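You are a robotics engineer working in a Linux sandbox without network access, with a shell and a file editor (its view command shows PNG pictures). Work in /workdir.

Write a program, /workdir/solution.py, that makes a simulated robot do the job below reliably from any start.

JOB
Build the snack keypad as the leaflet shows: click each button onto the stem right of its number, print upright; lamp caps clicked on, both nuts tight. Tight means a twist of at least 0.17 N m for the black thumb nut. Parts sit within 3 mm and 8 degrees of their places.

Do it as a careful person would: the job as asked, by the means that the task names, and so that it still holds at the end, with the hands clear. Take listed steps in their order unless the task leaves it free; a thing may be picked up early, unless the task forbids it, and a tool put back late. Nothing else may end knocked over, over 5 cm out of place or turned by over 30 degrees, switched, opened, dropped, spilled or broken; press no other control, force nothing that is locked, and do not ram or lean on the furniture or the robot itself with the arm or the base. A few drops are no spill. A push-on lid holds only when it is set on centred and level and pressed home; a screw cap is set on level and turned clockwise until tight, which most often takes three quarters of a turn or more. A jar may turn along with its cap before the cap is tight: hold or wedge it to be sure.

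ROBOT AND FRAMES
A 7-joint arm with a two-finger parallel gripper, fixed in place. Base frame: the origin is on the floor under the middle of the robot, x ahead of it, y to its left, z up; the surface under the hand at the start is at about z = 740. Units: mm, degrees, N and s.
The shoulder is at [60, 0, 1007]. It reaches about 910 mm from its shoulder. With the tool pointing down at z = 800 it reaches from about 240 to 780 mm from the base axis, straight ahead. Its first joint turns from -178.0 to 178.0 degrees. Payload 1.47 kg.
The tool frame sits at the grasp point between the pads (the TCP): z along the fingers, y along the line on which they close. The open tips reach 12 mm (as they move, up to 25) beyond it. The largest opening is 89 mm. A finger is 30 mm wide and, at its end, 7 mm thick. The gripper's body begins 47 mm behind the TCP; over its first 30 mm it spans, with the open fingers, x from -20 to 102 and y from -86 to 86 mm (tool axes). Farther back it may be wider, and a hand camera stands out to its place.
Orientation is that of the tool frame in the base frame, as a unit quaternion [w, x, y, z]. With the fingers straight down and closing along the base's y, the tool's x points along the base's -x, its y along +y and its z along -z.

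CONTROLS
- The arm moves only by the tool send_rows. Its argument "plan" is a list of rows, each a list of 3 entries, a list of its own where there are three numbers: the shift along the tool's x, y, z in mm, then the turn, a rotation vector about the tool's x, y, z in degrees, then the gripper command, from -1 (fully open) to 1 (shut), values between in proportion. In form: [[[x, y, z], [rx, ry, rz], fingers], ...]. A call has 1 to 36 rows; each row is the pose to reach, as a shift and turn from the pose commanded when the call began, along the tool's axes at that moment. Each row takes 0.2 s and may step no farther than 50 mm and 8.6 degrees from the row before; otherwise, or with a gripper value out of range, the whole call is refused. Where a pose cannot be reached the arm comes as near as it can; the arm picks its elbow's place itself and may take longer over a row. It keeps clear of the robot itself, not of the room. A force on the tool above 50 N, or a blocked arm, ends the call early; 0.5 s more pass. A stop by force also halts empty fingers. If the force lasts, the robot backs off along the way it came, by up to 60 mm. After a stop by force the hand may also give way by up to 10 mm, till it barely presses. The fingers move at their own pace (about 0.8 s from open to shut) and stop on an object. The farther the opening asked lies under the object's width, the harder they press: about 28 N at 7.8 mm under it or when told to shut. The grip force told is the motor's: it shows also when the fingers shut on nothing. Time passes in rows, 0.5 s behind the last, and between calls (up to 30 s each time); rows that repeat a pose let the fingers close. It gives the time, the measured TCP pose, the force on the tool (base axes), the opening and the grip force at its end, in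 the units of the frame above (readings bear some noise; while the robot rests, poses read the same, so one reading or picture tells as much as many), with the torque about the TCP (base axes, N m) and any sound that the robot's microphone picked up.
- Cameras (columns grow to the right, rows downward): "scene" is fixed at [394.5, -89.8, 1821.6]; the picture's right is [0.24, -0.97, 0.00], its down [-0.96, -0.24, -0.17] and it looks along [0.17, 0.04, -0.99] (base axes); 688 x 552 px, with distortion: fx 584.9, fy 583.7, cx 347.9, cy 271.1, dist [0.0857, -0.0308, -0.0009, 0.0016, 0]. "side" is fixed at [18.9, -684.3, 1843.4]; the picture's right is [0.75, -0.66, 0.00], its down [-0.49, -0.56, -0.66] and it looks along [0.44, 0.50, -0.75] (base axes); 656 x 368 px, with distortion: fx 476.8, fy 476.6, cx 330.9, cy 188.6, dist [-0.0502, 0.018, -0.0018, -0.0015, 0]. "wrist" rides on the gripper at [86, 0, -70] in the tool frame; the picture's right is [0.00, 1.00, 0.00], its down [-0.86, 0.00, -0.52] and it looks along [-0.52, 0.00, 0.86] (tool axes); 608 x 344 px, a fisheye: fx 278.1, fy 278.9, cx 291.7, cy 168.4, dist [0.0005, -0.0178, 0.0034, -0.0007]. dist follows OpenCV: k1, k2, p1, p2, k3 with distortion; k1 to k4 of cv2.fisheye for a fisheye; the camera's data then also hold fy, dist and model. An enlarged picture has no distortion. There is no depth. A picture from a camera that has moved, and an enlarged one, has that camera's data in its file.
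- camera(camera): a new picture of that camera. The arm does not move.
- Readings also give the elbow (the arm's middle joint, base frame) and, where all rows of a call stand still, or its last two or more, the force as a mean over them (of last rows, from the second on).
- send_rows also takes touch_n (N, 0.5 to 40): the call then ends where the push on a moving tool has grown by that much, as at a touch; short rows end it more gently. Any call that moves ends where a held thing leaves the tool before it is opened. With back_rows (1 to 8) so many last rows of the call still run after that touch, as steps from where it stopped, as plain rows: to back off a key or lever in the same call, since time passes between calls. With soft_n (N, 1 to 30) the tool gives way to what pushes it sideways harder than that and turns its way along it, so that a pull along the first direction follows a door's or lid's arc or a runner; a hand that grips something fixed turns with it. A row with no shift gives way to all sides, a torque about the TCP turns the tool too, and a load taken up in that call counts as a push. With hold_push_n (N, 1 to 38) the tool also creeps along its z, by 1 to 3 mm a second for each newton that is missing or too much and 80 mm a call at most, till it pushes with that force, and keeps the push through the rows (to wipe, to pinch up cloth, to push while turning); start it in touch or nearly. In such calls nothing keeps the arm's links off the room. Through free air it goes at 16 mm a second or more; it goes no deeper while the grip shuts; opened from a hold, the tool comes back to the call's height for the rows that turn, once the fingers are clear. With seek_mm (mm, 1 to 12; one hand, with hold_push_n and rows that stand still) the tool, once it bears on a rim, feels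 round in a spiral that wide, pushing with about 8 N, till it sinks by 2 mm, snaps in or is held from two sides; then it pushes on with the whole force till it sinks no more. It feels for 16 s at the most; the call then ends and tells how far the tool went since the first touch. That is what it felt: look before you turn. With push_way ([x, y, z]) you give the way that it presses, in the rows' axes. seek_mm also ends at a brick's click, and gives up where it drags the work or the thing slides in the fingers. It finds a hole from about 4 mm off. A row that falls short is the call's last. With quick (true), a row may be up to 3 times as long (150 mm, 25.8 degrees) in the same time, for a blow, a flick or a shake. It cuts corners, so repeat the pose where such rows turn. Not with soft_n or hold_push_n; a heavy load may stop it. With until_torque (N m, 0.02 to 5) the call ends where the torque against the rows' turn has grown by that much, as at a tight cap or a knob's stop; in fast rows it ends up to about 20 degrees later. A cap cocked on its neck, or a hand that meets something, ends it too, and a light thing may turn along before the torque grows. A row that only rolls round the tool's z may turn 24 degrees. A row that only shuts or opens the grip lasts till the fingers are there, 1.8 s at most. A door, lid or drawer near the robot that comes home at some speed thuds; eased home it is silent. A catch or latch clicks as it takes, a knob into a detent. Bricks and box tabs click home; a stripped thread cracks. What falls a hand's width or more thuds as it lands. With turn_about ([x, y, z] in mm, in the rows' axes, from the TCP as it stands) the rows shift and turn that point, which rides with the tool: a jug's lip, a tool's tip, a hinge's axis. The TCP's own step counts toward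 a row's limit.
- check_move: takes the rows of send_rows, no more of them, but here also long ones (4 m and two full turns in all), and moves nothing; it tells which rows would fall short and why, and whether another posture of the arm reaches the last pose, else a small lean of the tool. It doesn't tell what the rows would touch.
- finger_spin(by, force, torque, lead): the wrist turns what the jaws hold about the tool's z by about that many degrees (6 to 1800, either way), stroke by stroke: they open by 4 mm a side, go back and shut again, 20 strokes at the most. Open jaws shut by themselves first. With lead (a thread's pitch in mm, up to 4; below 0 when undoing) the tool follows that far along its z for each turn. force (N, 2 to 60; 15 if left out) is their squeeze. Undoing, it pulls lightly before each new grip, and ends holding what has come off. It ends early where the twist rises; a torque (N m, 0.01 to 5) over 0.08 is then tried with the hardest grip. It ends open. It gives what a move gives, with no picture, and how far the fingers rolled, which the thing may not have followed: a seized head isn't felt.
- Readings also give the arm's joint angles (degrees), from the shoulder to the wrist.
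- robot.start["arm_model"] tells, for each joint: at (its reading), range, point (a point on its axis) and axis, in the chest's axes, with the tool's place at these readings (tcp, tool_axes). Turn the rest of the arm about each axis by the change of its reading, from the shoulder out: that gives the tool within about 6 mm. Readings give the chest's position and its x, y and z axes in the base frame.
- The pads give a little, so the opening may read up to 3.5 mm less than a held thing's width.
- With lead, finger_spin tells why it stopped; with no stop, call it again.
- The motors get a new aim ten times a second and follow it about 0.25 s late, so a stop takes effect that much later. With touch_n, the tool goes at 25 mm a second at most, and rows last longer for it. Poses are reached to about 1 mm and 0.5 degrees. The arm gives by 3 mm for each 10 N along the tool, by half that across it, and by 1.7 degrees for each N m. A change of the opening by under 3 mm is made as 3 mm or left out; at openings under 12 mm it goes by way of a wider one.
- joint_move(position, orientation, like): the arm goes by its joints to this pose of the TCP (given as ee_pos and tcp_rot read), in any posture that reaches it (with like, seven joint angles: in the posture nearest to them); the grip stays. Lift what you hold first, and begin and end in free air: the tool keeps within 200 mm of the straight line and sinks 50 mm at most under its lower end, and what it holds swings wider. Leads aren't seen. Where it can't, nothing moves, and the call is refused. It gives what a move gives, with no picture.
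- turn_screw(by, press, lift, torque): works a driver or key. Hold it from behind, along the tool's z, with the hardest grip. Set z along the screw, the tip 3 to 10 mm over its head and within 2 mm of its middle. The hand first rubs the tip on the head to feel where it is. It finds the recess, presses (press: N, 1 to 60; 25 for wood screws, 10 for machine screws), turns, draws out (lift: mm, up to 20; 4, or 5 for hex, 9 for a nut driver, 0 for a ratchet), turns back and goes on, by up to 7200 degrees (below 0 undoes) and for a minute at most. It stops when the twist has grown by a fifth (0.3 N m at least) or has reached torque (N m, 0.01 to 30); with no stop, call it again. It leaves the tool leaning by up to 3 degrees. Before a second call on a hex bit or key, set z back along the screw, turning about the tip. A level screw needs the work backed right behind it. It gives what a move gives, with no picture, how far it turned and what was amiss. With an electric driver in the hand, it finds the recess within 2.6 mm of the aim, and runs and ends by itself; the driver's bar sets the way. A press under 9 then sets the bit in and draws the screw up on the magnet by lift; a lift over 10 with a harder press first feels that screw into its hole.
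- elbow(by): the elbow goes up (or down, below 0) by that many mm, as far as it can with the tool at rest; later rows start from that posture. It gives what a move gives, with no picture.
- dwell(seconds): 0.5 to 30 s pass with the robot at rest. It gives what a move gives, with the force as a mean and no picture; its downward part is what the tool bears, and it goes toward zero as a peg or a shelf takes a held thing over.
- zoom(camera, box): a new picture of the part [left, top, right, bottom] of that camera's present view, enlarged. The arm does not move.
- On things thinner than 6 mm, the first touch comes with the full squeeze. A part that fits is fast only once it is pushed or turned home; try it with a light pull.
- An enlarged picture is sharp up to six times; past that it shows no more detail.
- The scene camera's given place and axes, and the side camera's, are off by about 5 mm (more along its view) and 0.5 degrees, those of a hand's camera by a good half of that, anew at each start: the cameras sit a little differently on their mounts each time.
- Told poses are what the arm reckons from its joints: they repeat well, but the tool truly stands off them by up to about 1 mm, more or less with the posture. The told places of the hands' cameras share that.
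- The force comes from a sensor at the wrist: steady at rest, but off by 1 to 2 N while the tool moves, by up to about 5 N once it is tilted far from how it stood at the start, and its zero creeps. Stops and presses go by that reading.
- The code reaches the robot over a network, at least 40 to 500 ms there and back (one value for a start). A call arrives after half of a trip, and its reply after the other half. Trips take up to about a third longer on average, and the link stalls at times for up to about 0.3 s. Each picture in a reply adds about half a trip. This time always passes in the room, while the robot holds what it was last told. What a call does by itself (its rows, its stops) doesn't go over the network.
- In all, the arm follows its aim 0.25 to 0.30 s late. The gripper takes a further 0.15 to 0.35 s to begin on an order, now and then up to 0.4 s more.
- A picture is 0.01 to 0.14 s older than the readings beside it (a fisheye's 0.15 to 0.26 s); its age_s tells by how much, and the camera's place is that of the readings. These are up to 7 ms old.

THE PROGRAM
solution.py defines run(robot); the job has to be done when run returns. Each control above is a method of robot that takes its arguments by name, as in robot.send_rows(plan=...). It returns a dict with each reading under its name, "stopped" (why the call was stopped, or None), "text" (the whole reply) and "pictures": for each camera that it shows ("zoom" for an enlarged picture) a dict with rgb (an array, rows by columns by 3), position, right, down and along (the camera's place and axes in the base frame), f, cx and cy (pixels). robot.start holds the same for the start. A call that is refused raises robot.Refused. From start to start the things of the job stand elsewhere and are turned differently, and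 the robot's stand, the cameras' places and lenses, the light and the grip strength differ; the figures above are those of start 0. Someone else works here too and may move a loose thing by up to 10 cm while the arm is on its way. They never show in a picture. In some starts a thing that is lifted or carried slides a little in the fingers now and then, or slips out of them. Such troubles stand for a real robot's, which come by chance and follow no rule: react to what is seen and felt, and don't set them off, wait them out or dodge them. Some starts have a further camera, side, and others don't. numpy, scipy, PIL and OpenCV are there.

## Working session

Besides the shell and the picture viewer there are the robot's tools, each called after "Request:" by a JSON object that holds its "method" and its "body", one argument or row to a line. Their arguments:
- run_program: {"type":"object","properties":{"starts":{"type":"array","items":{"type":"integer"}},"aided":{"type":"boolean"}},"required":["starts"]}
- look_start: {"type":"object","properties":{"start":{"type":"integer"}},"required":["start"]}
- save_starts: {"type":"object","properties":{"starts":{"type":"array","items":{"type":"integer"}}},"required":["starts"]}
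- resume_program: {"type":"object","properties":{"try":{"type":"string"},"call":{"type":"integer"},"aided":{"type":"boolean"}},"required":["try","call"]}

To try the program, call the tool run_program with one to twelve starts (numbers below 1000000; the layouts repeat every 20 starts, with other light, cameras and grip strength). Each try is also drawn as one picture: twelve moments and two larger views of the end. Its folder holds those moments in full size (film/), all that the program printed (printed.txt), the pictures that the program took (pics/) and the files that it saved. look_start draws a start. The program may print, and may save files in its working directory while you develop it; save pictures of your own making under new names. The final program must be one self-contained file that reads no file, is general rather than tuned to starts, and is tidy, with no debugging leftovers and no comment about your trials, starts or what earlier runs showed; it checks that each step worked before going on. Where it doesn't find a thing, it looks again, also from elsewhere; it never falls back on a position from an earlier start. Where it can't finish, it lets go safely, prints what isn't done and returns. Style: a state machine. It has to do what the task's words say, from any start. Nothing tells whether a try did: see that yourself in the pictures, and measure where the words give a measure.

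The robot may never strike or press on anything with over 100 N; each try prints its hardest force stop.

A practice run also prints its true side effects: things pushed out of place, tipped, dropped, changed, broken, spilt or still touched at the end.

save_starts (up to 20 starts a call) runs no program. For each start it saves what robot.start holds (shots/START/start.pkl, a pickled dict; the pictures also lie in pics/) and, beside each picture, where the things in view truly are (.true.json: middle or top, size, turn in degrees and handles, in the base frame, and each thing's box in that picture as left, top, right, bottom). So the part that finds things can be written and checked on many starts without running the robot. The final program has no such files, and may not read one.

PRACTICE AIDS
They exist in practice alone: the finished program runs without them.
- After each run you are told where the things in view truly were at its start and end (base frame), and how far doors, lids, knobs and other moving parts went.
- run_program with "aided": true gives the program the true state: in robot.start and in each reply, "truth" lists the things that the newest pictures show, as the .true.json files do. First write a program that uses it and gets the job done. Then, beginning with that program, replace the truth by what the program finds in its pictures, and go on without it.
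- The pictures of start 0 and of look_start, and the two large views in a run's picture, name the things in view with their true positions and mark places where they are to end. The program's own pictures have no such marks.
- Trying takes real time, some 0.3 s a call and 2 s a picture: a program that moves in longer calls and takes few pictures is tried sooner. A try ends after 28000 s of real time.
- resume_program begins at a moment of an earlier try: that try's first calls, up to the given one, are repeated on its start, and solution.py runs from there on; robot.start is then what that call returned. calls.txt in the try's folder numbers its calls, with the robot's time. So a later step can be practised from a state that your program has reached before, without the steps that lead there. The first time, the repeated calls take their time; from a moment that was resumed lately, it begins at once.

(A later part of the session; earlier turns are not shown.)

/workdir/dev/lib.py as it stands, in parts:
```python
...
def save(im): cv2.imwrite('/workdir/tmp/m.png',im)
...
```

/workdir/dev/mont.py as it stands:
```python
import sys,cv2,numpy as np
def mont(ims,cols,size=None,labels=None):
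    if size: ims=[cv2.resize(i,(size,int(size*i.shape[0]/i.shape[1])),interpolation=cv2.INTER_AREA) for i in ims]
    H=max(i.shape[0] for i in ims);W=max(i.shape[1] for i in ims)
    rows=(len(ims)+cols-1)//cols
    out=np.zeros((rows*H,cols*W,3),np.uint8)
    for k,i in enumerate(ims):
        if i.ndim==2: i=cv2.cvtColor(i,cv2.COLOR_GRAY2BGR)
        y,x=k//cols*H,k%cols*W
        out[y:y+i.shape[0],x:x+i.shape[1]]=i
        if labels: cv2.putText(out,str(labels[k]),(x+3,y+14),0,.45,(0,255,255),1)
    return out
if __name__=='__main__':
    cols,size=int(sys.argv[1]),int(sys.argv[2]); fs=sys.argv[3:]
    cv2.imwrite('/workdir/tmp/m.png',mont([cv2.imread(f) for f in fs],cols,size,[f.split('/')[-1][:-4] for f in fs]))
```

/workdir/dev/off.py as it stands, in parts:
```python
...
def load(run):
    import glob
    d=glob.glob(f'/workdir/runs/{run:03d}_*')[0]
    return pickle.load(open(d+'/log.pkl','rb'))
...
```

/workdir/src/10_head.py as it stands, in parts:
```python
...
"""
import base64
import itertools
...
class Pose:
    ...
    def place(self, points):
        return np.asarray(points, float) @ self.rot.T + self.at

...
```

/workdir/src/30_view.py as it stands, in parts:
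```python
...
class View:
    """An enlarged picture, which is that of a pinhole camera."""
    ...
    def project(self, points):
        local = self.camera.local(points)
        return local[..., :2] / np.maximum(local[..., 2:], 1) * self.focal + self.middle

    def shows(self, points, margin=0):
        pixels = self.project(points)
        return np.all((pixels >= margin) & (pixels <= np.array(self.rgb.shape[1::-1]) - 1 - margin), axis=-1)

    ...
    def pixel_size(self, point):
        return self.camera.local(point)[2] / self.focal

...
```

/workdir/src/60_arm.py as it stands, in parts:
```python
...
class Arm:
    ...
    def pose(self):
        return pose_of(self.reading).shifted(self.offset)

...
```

View /workdir/start0/pics/000_scene.png

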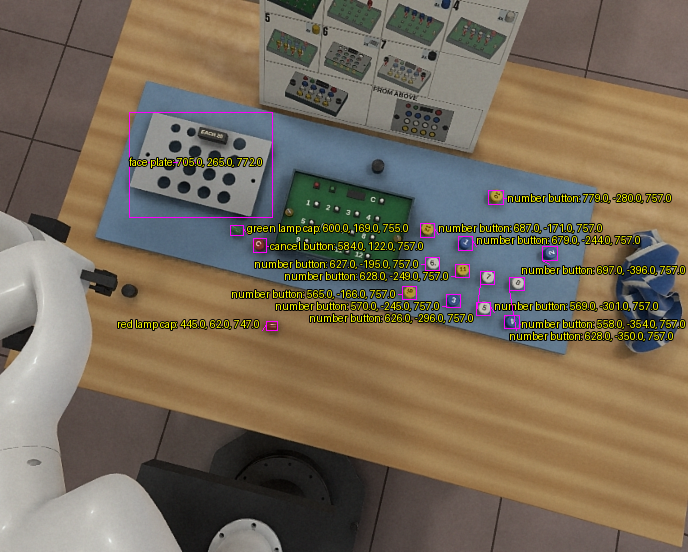

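View /workdir/tmp/m.png

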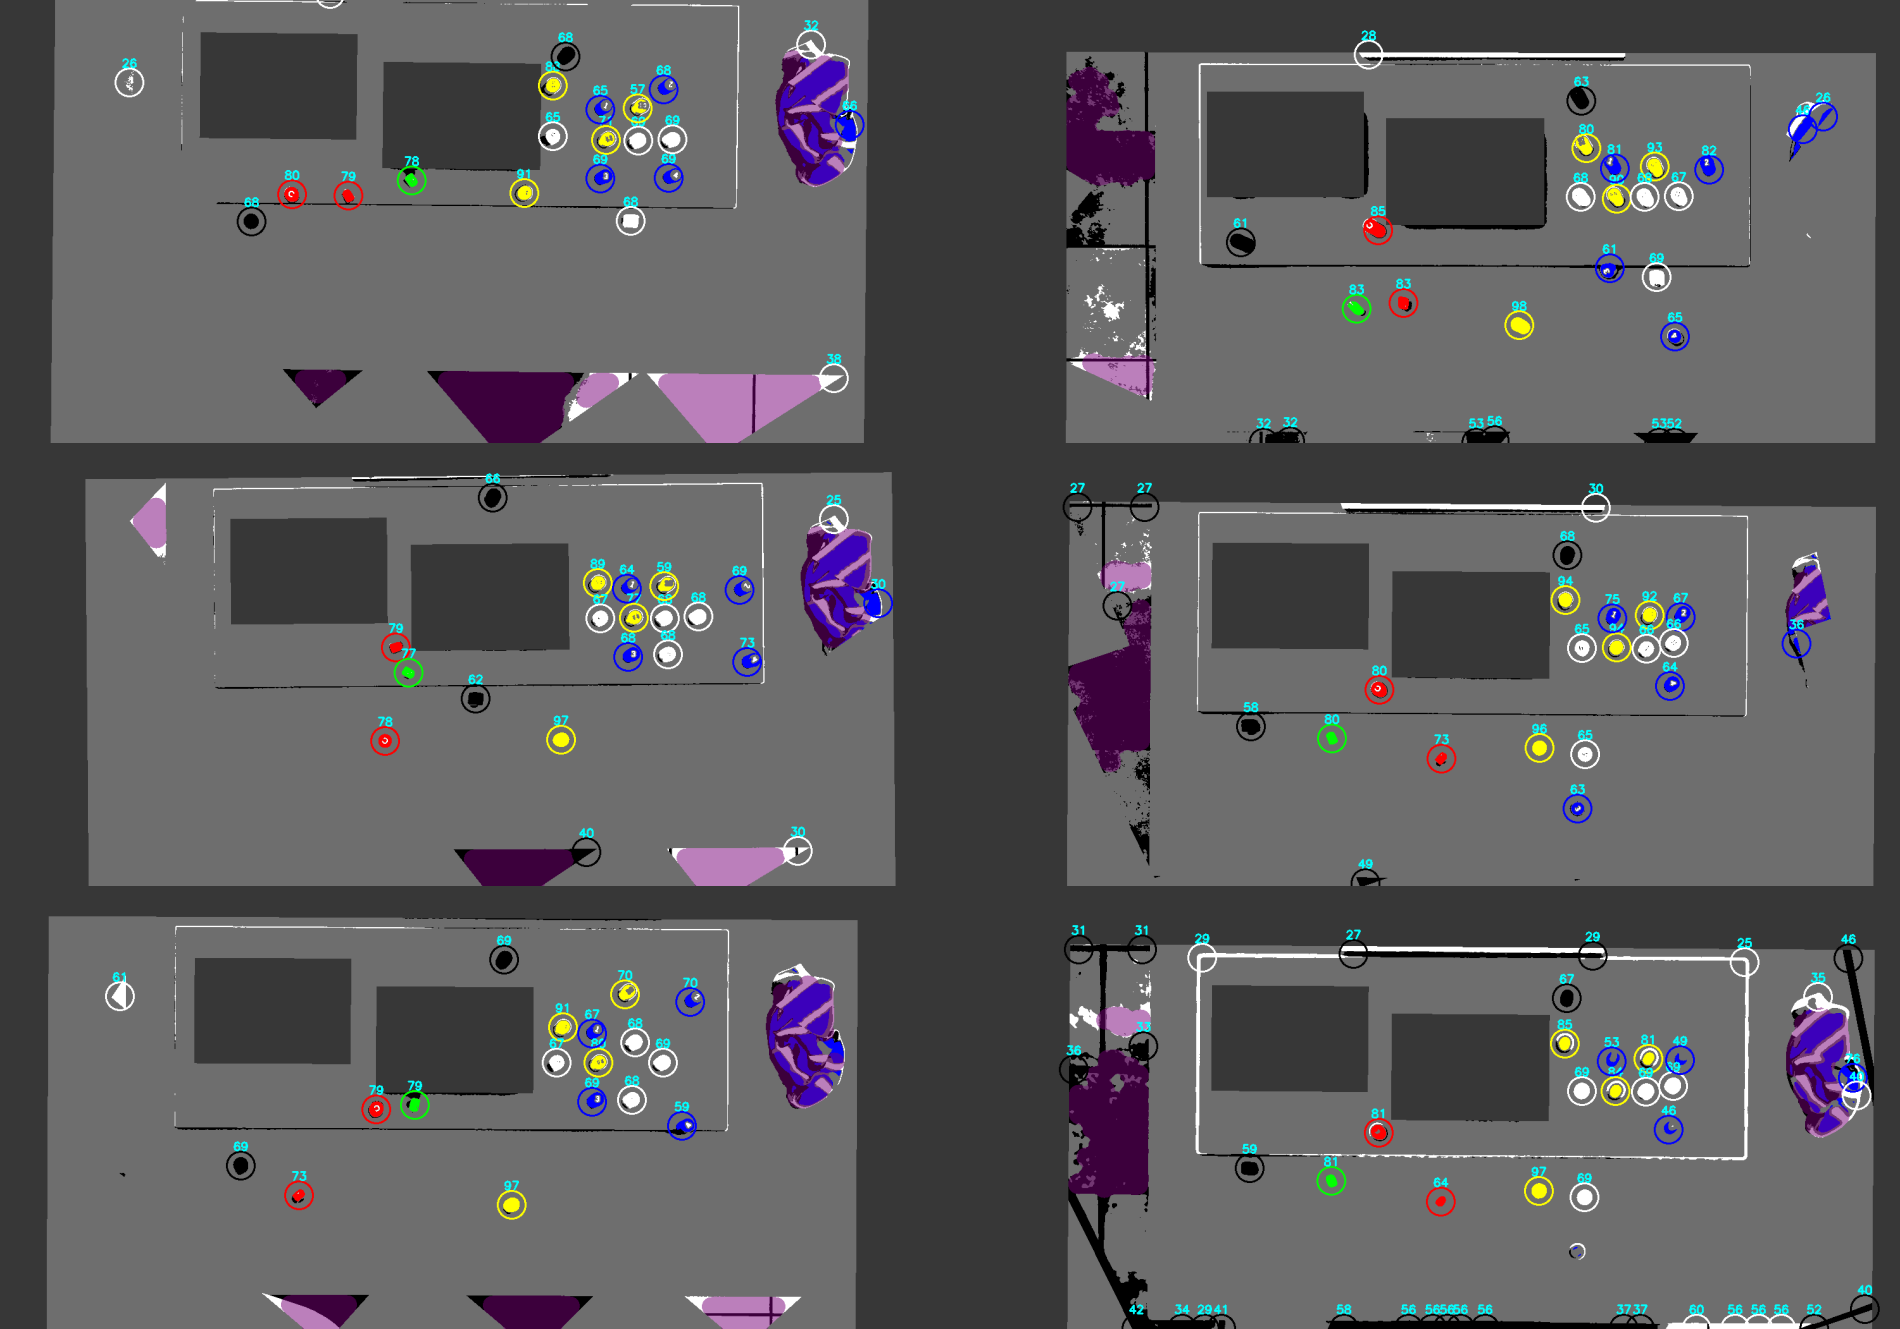

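```bash
cd /workdir
cat dev/base.py | head -80; for i in 4 6 7 8; do echo "#### e$i"; cat dev/e$i.py; done; ls runs
```

```text
import numpy as np, cv2, pickle
from scipy.spatial.transform import Rotation as Rot
def R_of(q): return Rot.from_quat([q[1],q[2],q[3],q[0]]).as_matrix()
def q_of(R):
    q=Rot.from_matrix(R).as_quat(); return [float(q[3]),float(q[0]),float(q[1]),float(q[2])]
def Rz(a): return Rot.from_euler('z',a,degrees=True).as_matrix()
def Ry(a): return Rot.from_euler('y',a,degrees=True).as_matrix()
def Rx(a): return Rot.from_euler('x',a,degrees=True).as_matrix()
def tool(head, tilt=0):
    "camera side toward heading; tilt>0 lifts the camera side"
    return Rz(head)@np.diag([1.,-1,-1])@Ry(tilt)
def gcmd(w): return float(np.clip(1-2*w/88.8,-1,1))
LOG=[]
class A:
    def __init__(s,r):
        s.r=r; s.last=r.start; s.g=gcmd(r.start['grip_width']); s.wrist=r.start['pictures'].get('wrist')
    @property
    def p(s): return np.array(s.last['ee_pos'])
    @property
    def R(s): return R_of(s.last['tcp_rot'])
    def show(s,tag=''):
        l=s.last
        skip=('stopped','text','time','ee_pos','tcp_rot','contact_force','wrist_torque','grip_width','grip_force','joint angles','elbow','chest position','chest axes','truth','pictures',"joints allow a turn about the tool's z of",'arm_model')
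        print(tag,l['ee_pos'],'F',l['contact_force'],'w',l['grip_width'],(l['stopped'] or '')[:70],{k:v for k,v in l.items() if k not in skip and not k.startswith('stopped') and k!='mean force'} or '')
    def rows(s,plan,**k):
        s.last=s.r.send_rows(plan=plan,**k); return s.last
    def go(s,p,R=None,step=40,hold=1,fine=0,**k):
        R=s.R if R is None else R
        for it in range(1+fine):
            p0=s.p; R0=s.R
            d=R0.T@(np.array(p)-p0); rv=Rot.from_matrix(R0.T@R).as_rotvec(degrees=True)
            n=int(max(np.linalg.norm(d)/step,np.linalg.norm(rv)/8))+1
            plan=[[list(d*(i+1)/n),list(rv*(i+1)/n),s.g] for i in range(n)]
            s.rows(plan+[plan[-1]]*hold,**k)
        return s.last
    def travel(s,p,head,tilt=0,fine=0):
        "cylindrical interpolation, heading unwrapped by joint 7"
        def coords(p): return np.array([np.degrees(np.arctan2(p[1],p[0]-60)),np.hypot(p[0]-60,p[1]),p[2]])
        p0,R0=s.p,s.R
        c0,c1=coords(p0),coords(p)
        h0,t0,r0=Rot.from_matrix(R0@np.diag([1.,-1,-1])).as_euler('ZYX',degrees=True); t0=-t0
        wrap=lambda a:(a+180)%360-180
        j7=s.last['joint angles'][6]
        rel0=wrap(c0[0]-h0)
        if abs(rel0)>120 and rel0*j7<0: rel0-=360*np.sign(rel0)
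        rel1=wrap(c1[0]-head)
        n=int(max(np.linalg.norm(np.array(p)-p0)*1.2/45,(abs((c1[0]-rel1)-(c0[0]-rel0))+abs(tilt-t0))/8))+1
        poses=[]
        for i in range(1,n+1):
            t=i/n; c=c0+(c1-c0)*t; rel=rel0+(rel1-rel0)*t
            poses.append((np.array([60+c[1]*np.cos(np.radians(c[0])),c[1]*np.sin(np.radians(c[0])),c[2]]),tool(c[0]-rel,t0+(tilt-t0)*t)@Rx(r0*(1-t))))
        for k in range(0,n,20):
            pb,Rb=(p0,R0) if k==0 else poses[k-1]
            s.rows([[list(Rb.T@(q-pb)),list(Rot.from_matrix(Rb.T@Rq).as_rotvec(degrees=True)),s.g] for q,Rq in poses[k:k+20]])
        for i in range(fine): s.go(p,tool(head,tilt))
    def jm(s,p,R,**k):
        s.last=s.r.joint_move(position=[float(v) for v in p],orientation=q_of(R),**k)
    def grip(s,w):
        s.g=gcmd(w); s.rows([[[0,0,0],[0,0,0],s.g]]*2)
    def zoom(s,cam,box,tag=''):
        z=s.r.zoom(camera=cam,box=[float(b) for b in box]); pic=z['pictures']['zoom']
        LOG.append(dict(tag=tag,cam=cam,box=box,pic=pic,p=s.p,R=s.R,last={k:v for k,v in s.last.items() if k!='pictures'},truth=z.get('truth')))
        pickle.dump(LOG,open('log.pkl','wb'))
        return pic
    def look(s,cam,pt,half,tag=''):
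        "zoom on a base-frame point; half = half size in mm"
        if cam=='wrist':
            c=dict(WR); R=s.R
            c['position']=s.p+R@np.array([86,0,-70.]); c['right']=R[:,1]; c['down']=R@np.array([-.856,0,-.517]); c['along']=R@np.array([-.517,0,.856])
        else: c=CAMS[cam]
        v=np.array(pt)-c['position']; v=np.array([v@c['right'],v@c['down'],v@c['along']])
        if cam=='wrist':
            r=np.hypot(*v[:2]); th=np.arctan2(r,v[2]); uv=v[:2]/max(r,1e-9)*th*(1-.0178*th**4)
        else:
            uv=v[:2]/v[2]; r2=uv@uv; uv=uv*(1+c['dist'][0]*r2+c['dist'][1]*r2*r2)
        u,w=uv*c['f']+[c['cx'],c['cy']]; h=half/np.linalg.norm(v)*c['f']
        H,W=c['shape']
        return s.zoom(cam,[max(u-h,0),max(w-h,0),min(u+h,W),min(w+h,H)],tag)
WR=dict(f=278.1,cx=291.7,cy=168.4,shape=(344,608))
CAMS={}
#### e4
def run(robot):
    a=setup(robot)
    B=np.array([611,-68.7,772.3]); TIP=25.3
    def button(P,yaw,stem,err,mode):
        head=yaw+90
        a.travel([*P[:2],860],head); a.grip(34); a.go([*P[:2],748+8+TIP],tool(head),step=25,fine=1); a.grip(0); a.show('grip')
        a.go(a.p+[0,0,80]); a.look('wrist',a.p+a.R@[0,0,22],30,'inhand')
        S=B+[*stem,0]+err
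        a.travel(S+[0,0,90],0); a.go(S+[0,0,11+4+8+TIP],tool(0),fine=1); a.show('above')
        a.look('wrist',a.p+a.R@[0,0,28],35,'above')
        if mode==0:
            for i in range(16):
                a.rows([[[0,0,1],[0,0,0],1]]*3); a.show('step')
                if a.last['contact_force'][2]>32: break
        elif mode==1:
            a.go(a.p-[0,0,16],step=2,touch_n=30); a.show('push')
        else:
            a.go(a.p-[0,0,16],step=2,touch_n=2); a.show('touch')
            a.rows([[[0,0,0],[0,0,0],1]]*5,hold_push_n=25,seek_mm=4); a.show('seek')
        a.look('wrist',a.p+a.R@[0,0,28],35,'in')
        a.grip(29); a.show('open'); a.go(a.p+[0,0,70]); a.look('wrist',S,35,'after')
    button([576,-346],-99,(-16,-19),[0,0,0],0)
    button([577,-245],-75,(-16,19),[1.5,1,0],1)
    button([519,-351],-99,(-16,57),[2.5,2,0],2)
    a.last=robot.elbow(by=200); a.show('elbow')
    # green cap: dome toward heading 166
    C=np.array([441,209,747.5]); head=166; t=-8
    R=tool(head,t); low=np.array([15,0,TIP])
    # cap centre 11 mm toward -x of the tool
    ax=Rz(head)@[1,0,0]
    z=741.3-(R@low)[2]
    p=C+ax*11-R@[0,0,TIP-5]; p[2]=z
    a.travel(p+[0,0,90],head,t); a.grip(30); a.go(p,R,step=25,fine=1); a.grip(0); a.show('capgrip')
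    loc=a.R.T@(C-a.p); print('local',loc)
    a.go(a.p+[0,0,100]); a.look('wrist',a.p+a.R@loc,30,'capinhand')
    S=np.array([490,250,748.]); h=np.degrees(np.arctan2(S[1],S[0]-60))
    a.travel(S+[0,0,140],h,0); a.last=robot.elbow(by=200); a.show('elbow')
    R=tool(h,62); p=S+[0,0,12]-R@loc
    a.travel(p+[0,0,60],h,62); a.show(); a.go(p+[0,0,6],R,fine=1); a.look('side',S+[-60,-30,40],130,'stand')
    a.go(a.p-[0,0,12],step=1.5,touch_n=1.5); a.show('touch')
    a.look('side',S+[0,0,10],50,'stand')
    a.grip(28); a.show(); a.look('wrist',S+[0,0,10],30,'stood')
    a.go(a.p+[0,0,80])
#### e6
def run(robot):
    a=setup(robot)
    B=np.array([609.6,-69,772.3]); TIP=25.3; up=8
    Z=[0,0,0]
    def button(P,yaw,n,err,mode):
        head=yaw+90
        a.travel([*P[:2],860],head); a.grip(34); a.go([*P[:2],748+up+TIP+8],tool(head),step=25); a.go([*P[:2],748+up+TIP],tool(head)); a.grip(0); e0=a.p-[*P,748+up+TIP]
        a.go(a.p+[0,0,80])
        S=B+[20-36*((n-1)//4),57-38*((n-1)%4),0]+[*err,0]
        a.travel(S+[0,0,90],0)
        for h in (9,5,2): a.go(S+[0,0,11+h+up+TIP],tool(0))
        print('==',n,err,mode,'pick err',e0.round(1),'pos err',(a.p-S)[:2].round(1))
        if mode=='seek':
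            a.go(a.p-[0,0,12],step=2,touch_n=2); a.show('touch')
            a.rows([[Z,Z,1]]*3,hold_push_n=16,seek_mm=2); a.show('seek')
        elif mode=='soft':
            a.go(a.p-[0,0,12],step=1,soft_n=1); a.show('soft')
        elif mode=='softhold':
            a.go(a.p-[0,0,12],step=2,touch_n=2); a.show('touch')
            a.rows([[Z,Z,1]]*10,hold_push_n=4,soft_n=1); a.show('softhold'); print(Rot.from_matrix(tool(0).T@a.R).as_rotvec(degrees=True).round(1))
        a.look('wrist',a.p+a.R@[0,0,28],35,f'in{n}')
        a.rows([[Z,Z,1]]*8,hold_push_n=16); a.show('push')
        a.grip(28); a.go(a.p+[0,0,70])
    button([576,-346],-99,7,[1.5,0],'seek')
    button([577,-245],-75,6,[-1.5,0],'seek')
    button([519,-351],-99,5,[0,1.5],'seek')
    button([611,-423],-64,8,[1,-1],'seek')
    button([578,-299],-75,11,[1.5,0],'soft')
    button([630,-351],-93,10,[1.5,0],'softhold')
    button([684,-216],-18,12,[-1,1],'softhold')
    button([648,-302],131,1,[-1,1],'soft')
#### e7
def run(robot):
    a=setup(robot)
    B=np.array([609.6,-69,772.3]); TIP=25.3
    Z=[0,0,0]
    for N in ([482,300,758],[738,-272,758]):
        a.travel([N[0]-20,N[1],850],0,10,fine=1); a.look('wrist',N,50,'nut')
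        a.travel([N[0]-20,N[1],850],90,0,fine=1); a.look('wrist',N,50,'nut')
    t=20; R=tool(0,t)
    H=np.array([710.5,207.5,765.])
    p=H+[0,0,6.5]-R@[-3,0,TIP]
    a.travel(p+[0,0,90],0,t); a.grip(64); a.go(p+[0,0,8],R,step=25); a.go(p,R); a.show('at'); 
    a.look('side',H,60,'grasp')
    a.grip(0); a.show('grip'); off=a.p-H
    a.go(a.p+[0,0,5],step=2); a.show('lift'); a.look('side',H+[-55,0,0],130,'lift5')
    a.go(a.p+[0,0,70],step=10); a.rows([[Z,Z,1]]*5); a.show('lift'); print(a.last['mean force'],a.last['wrist_torque'])
    a.look('side',H+[-55,0,70],130,'lift')
    a.zoom('wrist',[100,60,484,344],'inhand')
    T=B+[55,-8,11.5]+off
    a.travel(T+[0,0,55],0,t)
    for h in (30,22,19): a.go(T+[0,0,h],R,step=10)
    a.show('above'); a.zoom('wrist',[100,60,484,344],'above'); a.look('side',B,130,'above')
    a.go(a.p-[0,0,24],step=2,touch_n=3); a.show('down'); print(T)
    a.look('side',B,130,'down')
    a.grip(56); a.go(a.p+[0,0,80]); a.look('wrist',B,130,'after')
#### e8
def run(robot):
    a=setup(robot)
    B=np.array([609.6,-69,772.3]); TIP=25.3
    Z=[0,0,0]; up=4
    for N,y,mode in (([481.8,288.9],101,0),([741.4,-287.0],-101,1)):
        t=0 if mode==0 else 15; h=0 if mode==0 else -20
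        R=tool(h,t); p=np.array([*N,748+up+(0 if mode==0 else 2)])-R@[0,0,TIP]
        a.travel(p+[0,0,100],h,t); a.grip(34); a.go(p+[0,0,8],R,step=25); a.go(p,R); a.grip(0); a.show('grip')
        a.go(a.p+[0,0,90])
        if mode==1:
            p2=np.array([520,-150,748+up+2])-R@[0,0,TIP]
            a.travel(p2+[0,0,90],h,t); a.go(p2+[0,0,5],R); a.go(a.p-[0,0,10],step=2,touch_n=2); a.show('set'); c=a.p+a.R@[0,0,TIP]; a.grip(34); a.go(a.p+[0,0,40])
            a.go([c[0],c[1],748+up+TIP+30],tool(0)); a.go([c[0],c[1],748+up+TIP+6],tool(0)); a.go([c[0],c[1],748+up+TIP],tool(0)); a.grip(0); a.show('grip'); a.go(a.p+[0,0,90])
        a.look('wrist',a.p+a.R@[0,0,22],30,'inhand')
        S=B+[-8,y,25]
        a.travel(S+[0,0,80],0)
        for h in (12,7,3): a.go(S+[0,0,h+up+TIP],tool(0))
        a.show('above')
        a.go(a.p-[0,0,22],step=2,touch_n=2); a.show('touch')
        a.rows([[Z,Z,1]]*10,hold_push_n=4,soft_n=1); a.show('softhold')
        a.look('side',S,40,'on')
        for i in range(4):
            a.last=robot.finger_spin(by=720 if mode==0 else 1800,force=20,torque=0.22,lead=1.0); a.show('spin'); print(a.last['time'],a.last['joint angles'],a.last['wrist_torque'])
            a.look('side',S,40,'spun')
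            if 'twist' in a.last['text'] or 'tight' in a.last['text']: break
        a.g=gcmd(a.last['grip_width'])
        a.go(a.p+[0,0,70])
002_start0
003_start0
004_start7
005_start7
006_start7
007_start7
008_start7
009_start7
010_start7
011_start7
012_start1
012_start19
012_start25
012_start31
012_start52
013_start31
```

```bash
cd /workdir; ls runs/004_start7/pics runs/005_start7/pics runs/010_start7/pics | head -80; cat dev/e2.py | head -60
```

```text
runs/004_start7/pics:
000_scene.json
000_scene.png
000_side.json
000_side.png
000_wrist.json
000_wrist.png
004_zoom.json
004_zoom.png
005_zoom.json
005_zoom.png
006_zoom.json
006_zoom.png
007_zoom.json
007_zoom.png
010_zoom.json
010_zoom.png
013_zoom.json
013_zoom.png
017_zoom.json
017_zoom.png
021_zoom.json
021_zoom.png
022_zoom.json
022_zoom.png
023_zoom.json
023_zoom.png
026_zoom.json
026_zoom.png
030_zoom.json
030_zoom.png
031_zoom.json
031_zoom.png
036_zoom.json
036_zoom.png
041_zoom.json
041_zoom.png
046_zoom.json
046_zoom.png
051_zoom.json
051_zoom.png
056_zoom.json
056_zoom.png
061_zoom.json
061_zoom.png

runs/005_start7/pics:
000_scene.json
000_scene.png
000_side.json
000_side.png
000_wrist.json
000_wrist.png
002_zoom.json
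002_zoom.png
003_zoom.json
003_zoom.png
004_zoom.json
004_zoom.png
005_zoom.json
005_zoom.png
009_zoom.json
009_zoom.png
013_zoom.json
013_zoom.png
018_zoom.json
018_zoom.png
022_zoom.json
022_zoom.png
023_zoom.json
023_zoom.png
024_zoom.json
024_zoom.png
028_zoom.json
028_zoom.png
031_zoom.json
031_zoom.png
032_zoom.json
032_zoom.png
037_zoom.json
def run(robot):
    a=setup(robot)
    B=np.array([610,-52,765.])
    a.travel([250,-450,1000],-60); a.show()
    a.look('scene',B,130,'sboard'); a.look('side',B,130,'sideboard'); a.look('side',[655,215,760],130,'sideplate'); a.look('scene',[655,215,760],130,'splate')
    for h,d in ((0,[-20,0,150]),(90,[0,0,150]),(-90,[0,0,150])):
        a.travel(B+d,h,fine=1); a.show(); a.look('wrist',B,120,'board')
    a.travel(B+[-90,0,70],0,50,fine=1); a.show()
    a.look('wrist',B+[0,-100,10],40,'stud'); a.look('wrist',B+[-50,50,0],40,'stem'); a.look('wrist',B+[55,50,0],40,'led')
    a.travel([500,215,830],0,60,fine=1); a.show(); a.look('wrist',[655,215,760],120,'plate low')
    a.travel([640,215,900],0,10,fine=1); a.show(); a.look('wrist',[655,215,760],120,'plate top'); a.look('wrist',[710,215,775],40,'handle')
    for P,h,tag in (([441,209,747],166,'gcap'),([488,49,755],9,'rcap'),([449,-206,751],-91,'yel')):
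        for hh in (h,h+180):
            a.travel([*P[:2],840],hh,fine=1); a.show(); a.look('wrist',P,25,tag)
```

```bash
cd /workdir; cat > src/50_bench.py <<'E'


# ---------------------------------------------------------------- what is in the way

PAD_HALF = 15.0
TIP = 25.3  # how far the fingertips reach beyond the TCP when they hold a part


def tip_reach(opening):
    return float(np.interp(opening, (22, 36, 64, 89), (TIP, 24.5, 20.5, 12)))


@functools.lru_cache
def hand_spheres(opening):
    """The hand as rows of x, y, z and radius in the tool's frame."""
    tip, inner = tip_reach(opening), opening / 2
    knuckles = [(0, y, z, 15) for y, z in np.linspace((inner + 8, tip - 42), (max(50, inner + 27), -38), 4)]
    half = np.array([
        *itertools.product(np.linspace(-PAD_HALF, PAD_HALF, 7), (inner, inner + 7), tip - np.r_[0, 6, 12, 20, 30], [0]),
        *itertools.product((-9, -3, 3, 9), [inner + 14], tip - np.r_[12, 20, 28], [0]),
        *knuckles,
        *itertools.product((-22, 0, 22), (12, 38), (-62, -88), [22]),
        *itertools.product((55, 84), [18], [-88], [20]),
        (104, 22, -88, 14), (98, 22, -74, 9), (-46, 18, -104, 24), (0, 0, -135, 52), (0, 0, -190, 55), (0, 0, -250, 62)])
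    return np.vstack([half, half * [1, -1, 1, 1]])


def spheres_at(pose, spheres):
    return np.column_stack([pose.place(spheres[:, :3]), spheres[:, 3]])


def prism(middle, top, half=(0, 0), radius=0.0, yaw=0.0):
    """An upright solid with a rounded rectangle for its outline."""
    return [middle[0], middle[1], top, half[0], half[1], radius, np.radians(yaw)]


def gap(spheres, prisms):
    """The least distance between spheres and prisms; below 0 where they overlap."""
    if not len(prisms):
        return np.inf
    x, y, top, half_x, half_y, radius, yaw = np.array(prisms).T
    dx, dy, above = spheres[:, :1] - x, spheres[:, 1:2] - y, spheres[:, 2:3] - top
    u, v = abs(dx * np.cos(yaw) + dy * np.sin(yaw)) - half_x, abs(dy * np.cos(yaw) - dx * np.sin(yaw)) - half_y
    aside = np.hypot(np.maximum(u, 0), np.maximum(v, 0)) + np.minimum(np.maximum(u, v), 0) - radius
    apart = np.where((aside > 0) & (above > 0), np.hypot(aside, above), np.maximum(aside, above))
    return float(np.min(apart - spheres[:, 3:]))
E
sed -i 's/^import base64/import functools/; /^import zlib/d' src/10_head.py
cat > dev/t8.py <<'E'
import sys; sys.path.insert(0,'dev')
from lib import *
from off import load
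ims=[]
for r in (4,5,6,7,9,10):
    try: L=load(r)
    except Exception as e: continue
    for l in L:
        if l.get('cam') not in('side','scene'): continue
        v=View(l['pic']); P=Pose(l['p'],l['R'])
        if not v.shows(P.at[None],30)[0]: continue
        im=(255*(v.rgb[...,::-1]/255.)**.6).astype(np.uint8).copy()
        S=spheres_at(P,hand_spheres(l['last']['grip_width']))
        for s in S:
            uv=v.project(s[:3]); cv2.circle(im,(int(uv[0]),int(uv[1])),max(1,int(s[3]/v.pixel_size(s[:3]))),(255,0,255),1)
        ims.append(im); print(r,l['tag'],l['last']['grip_width'],im.shape)
save(mont(ims[:12],4,470))
E
python3 dev/t8.py
```

```text
7 stand 15.1 (373, 656, 3)
7 stand 15.1 (373, 656, 3)
10 grasp 64.1 (373, 656, 3)
10 lift5 52.1 (373, 656, 3)
10 lift 52.1 (373, 656, 3)
10 above 52.1 (373, 656, 3)
10 down 52.1 (373, 656, 3)
```

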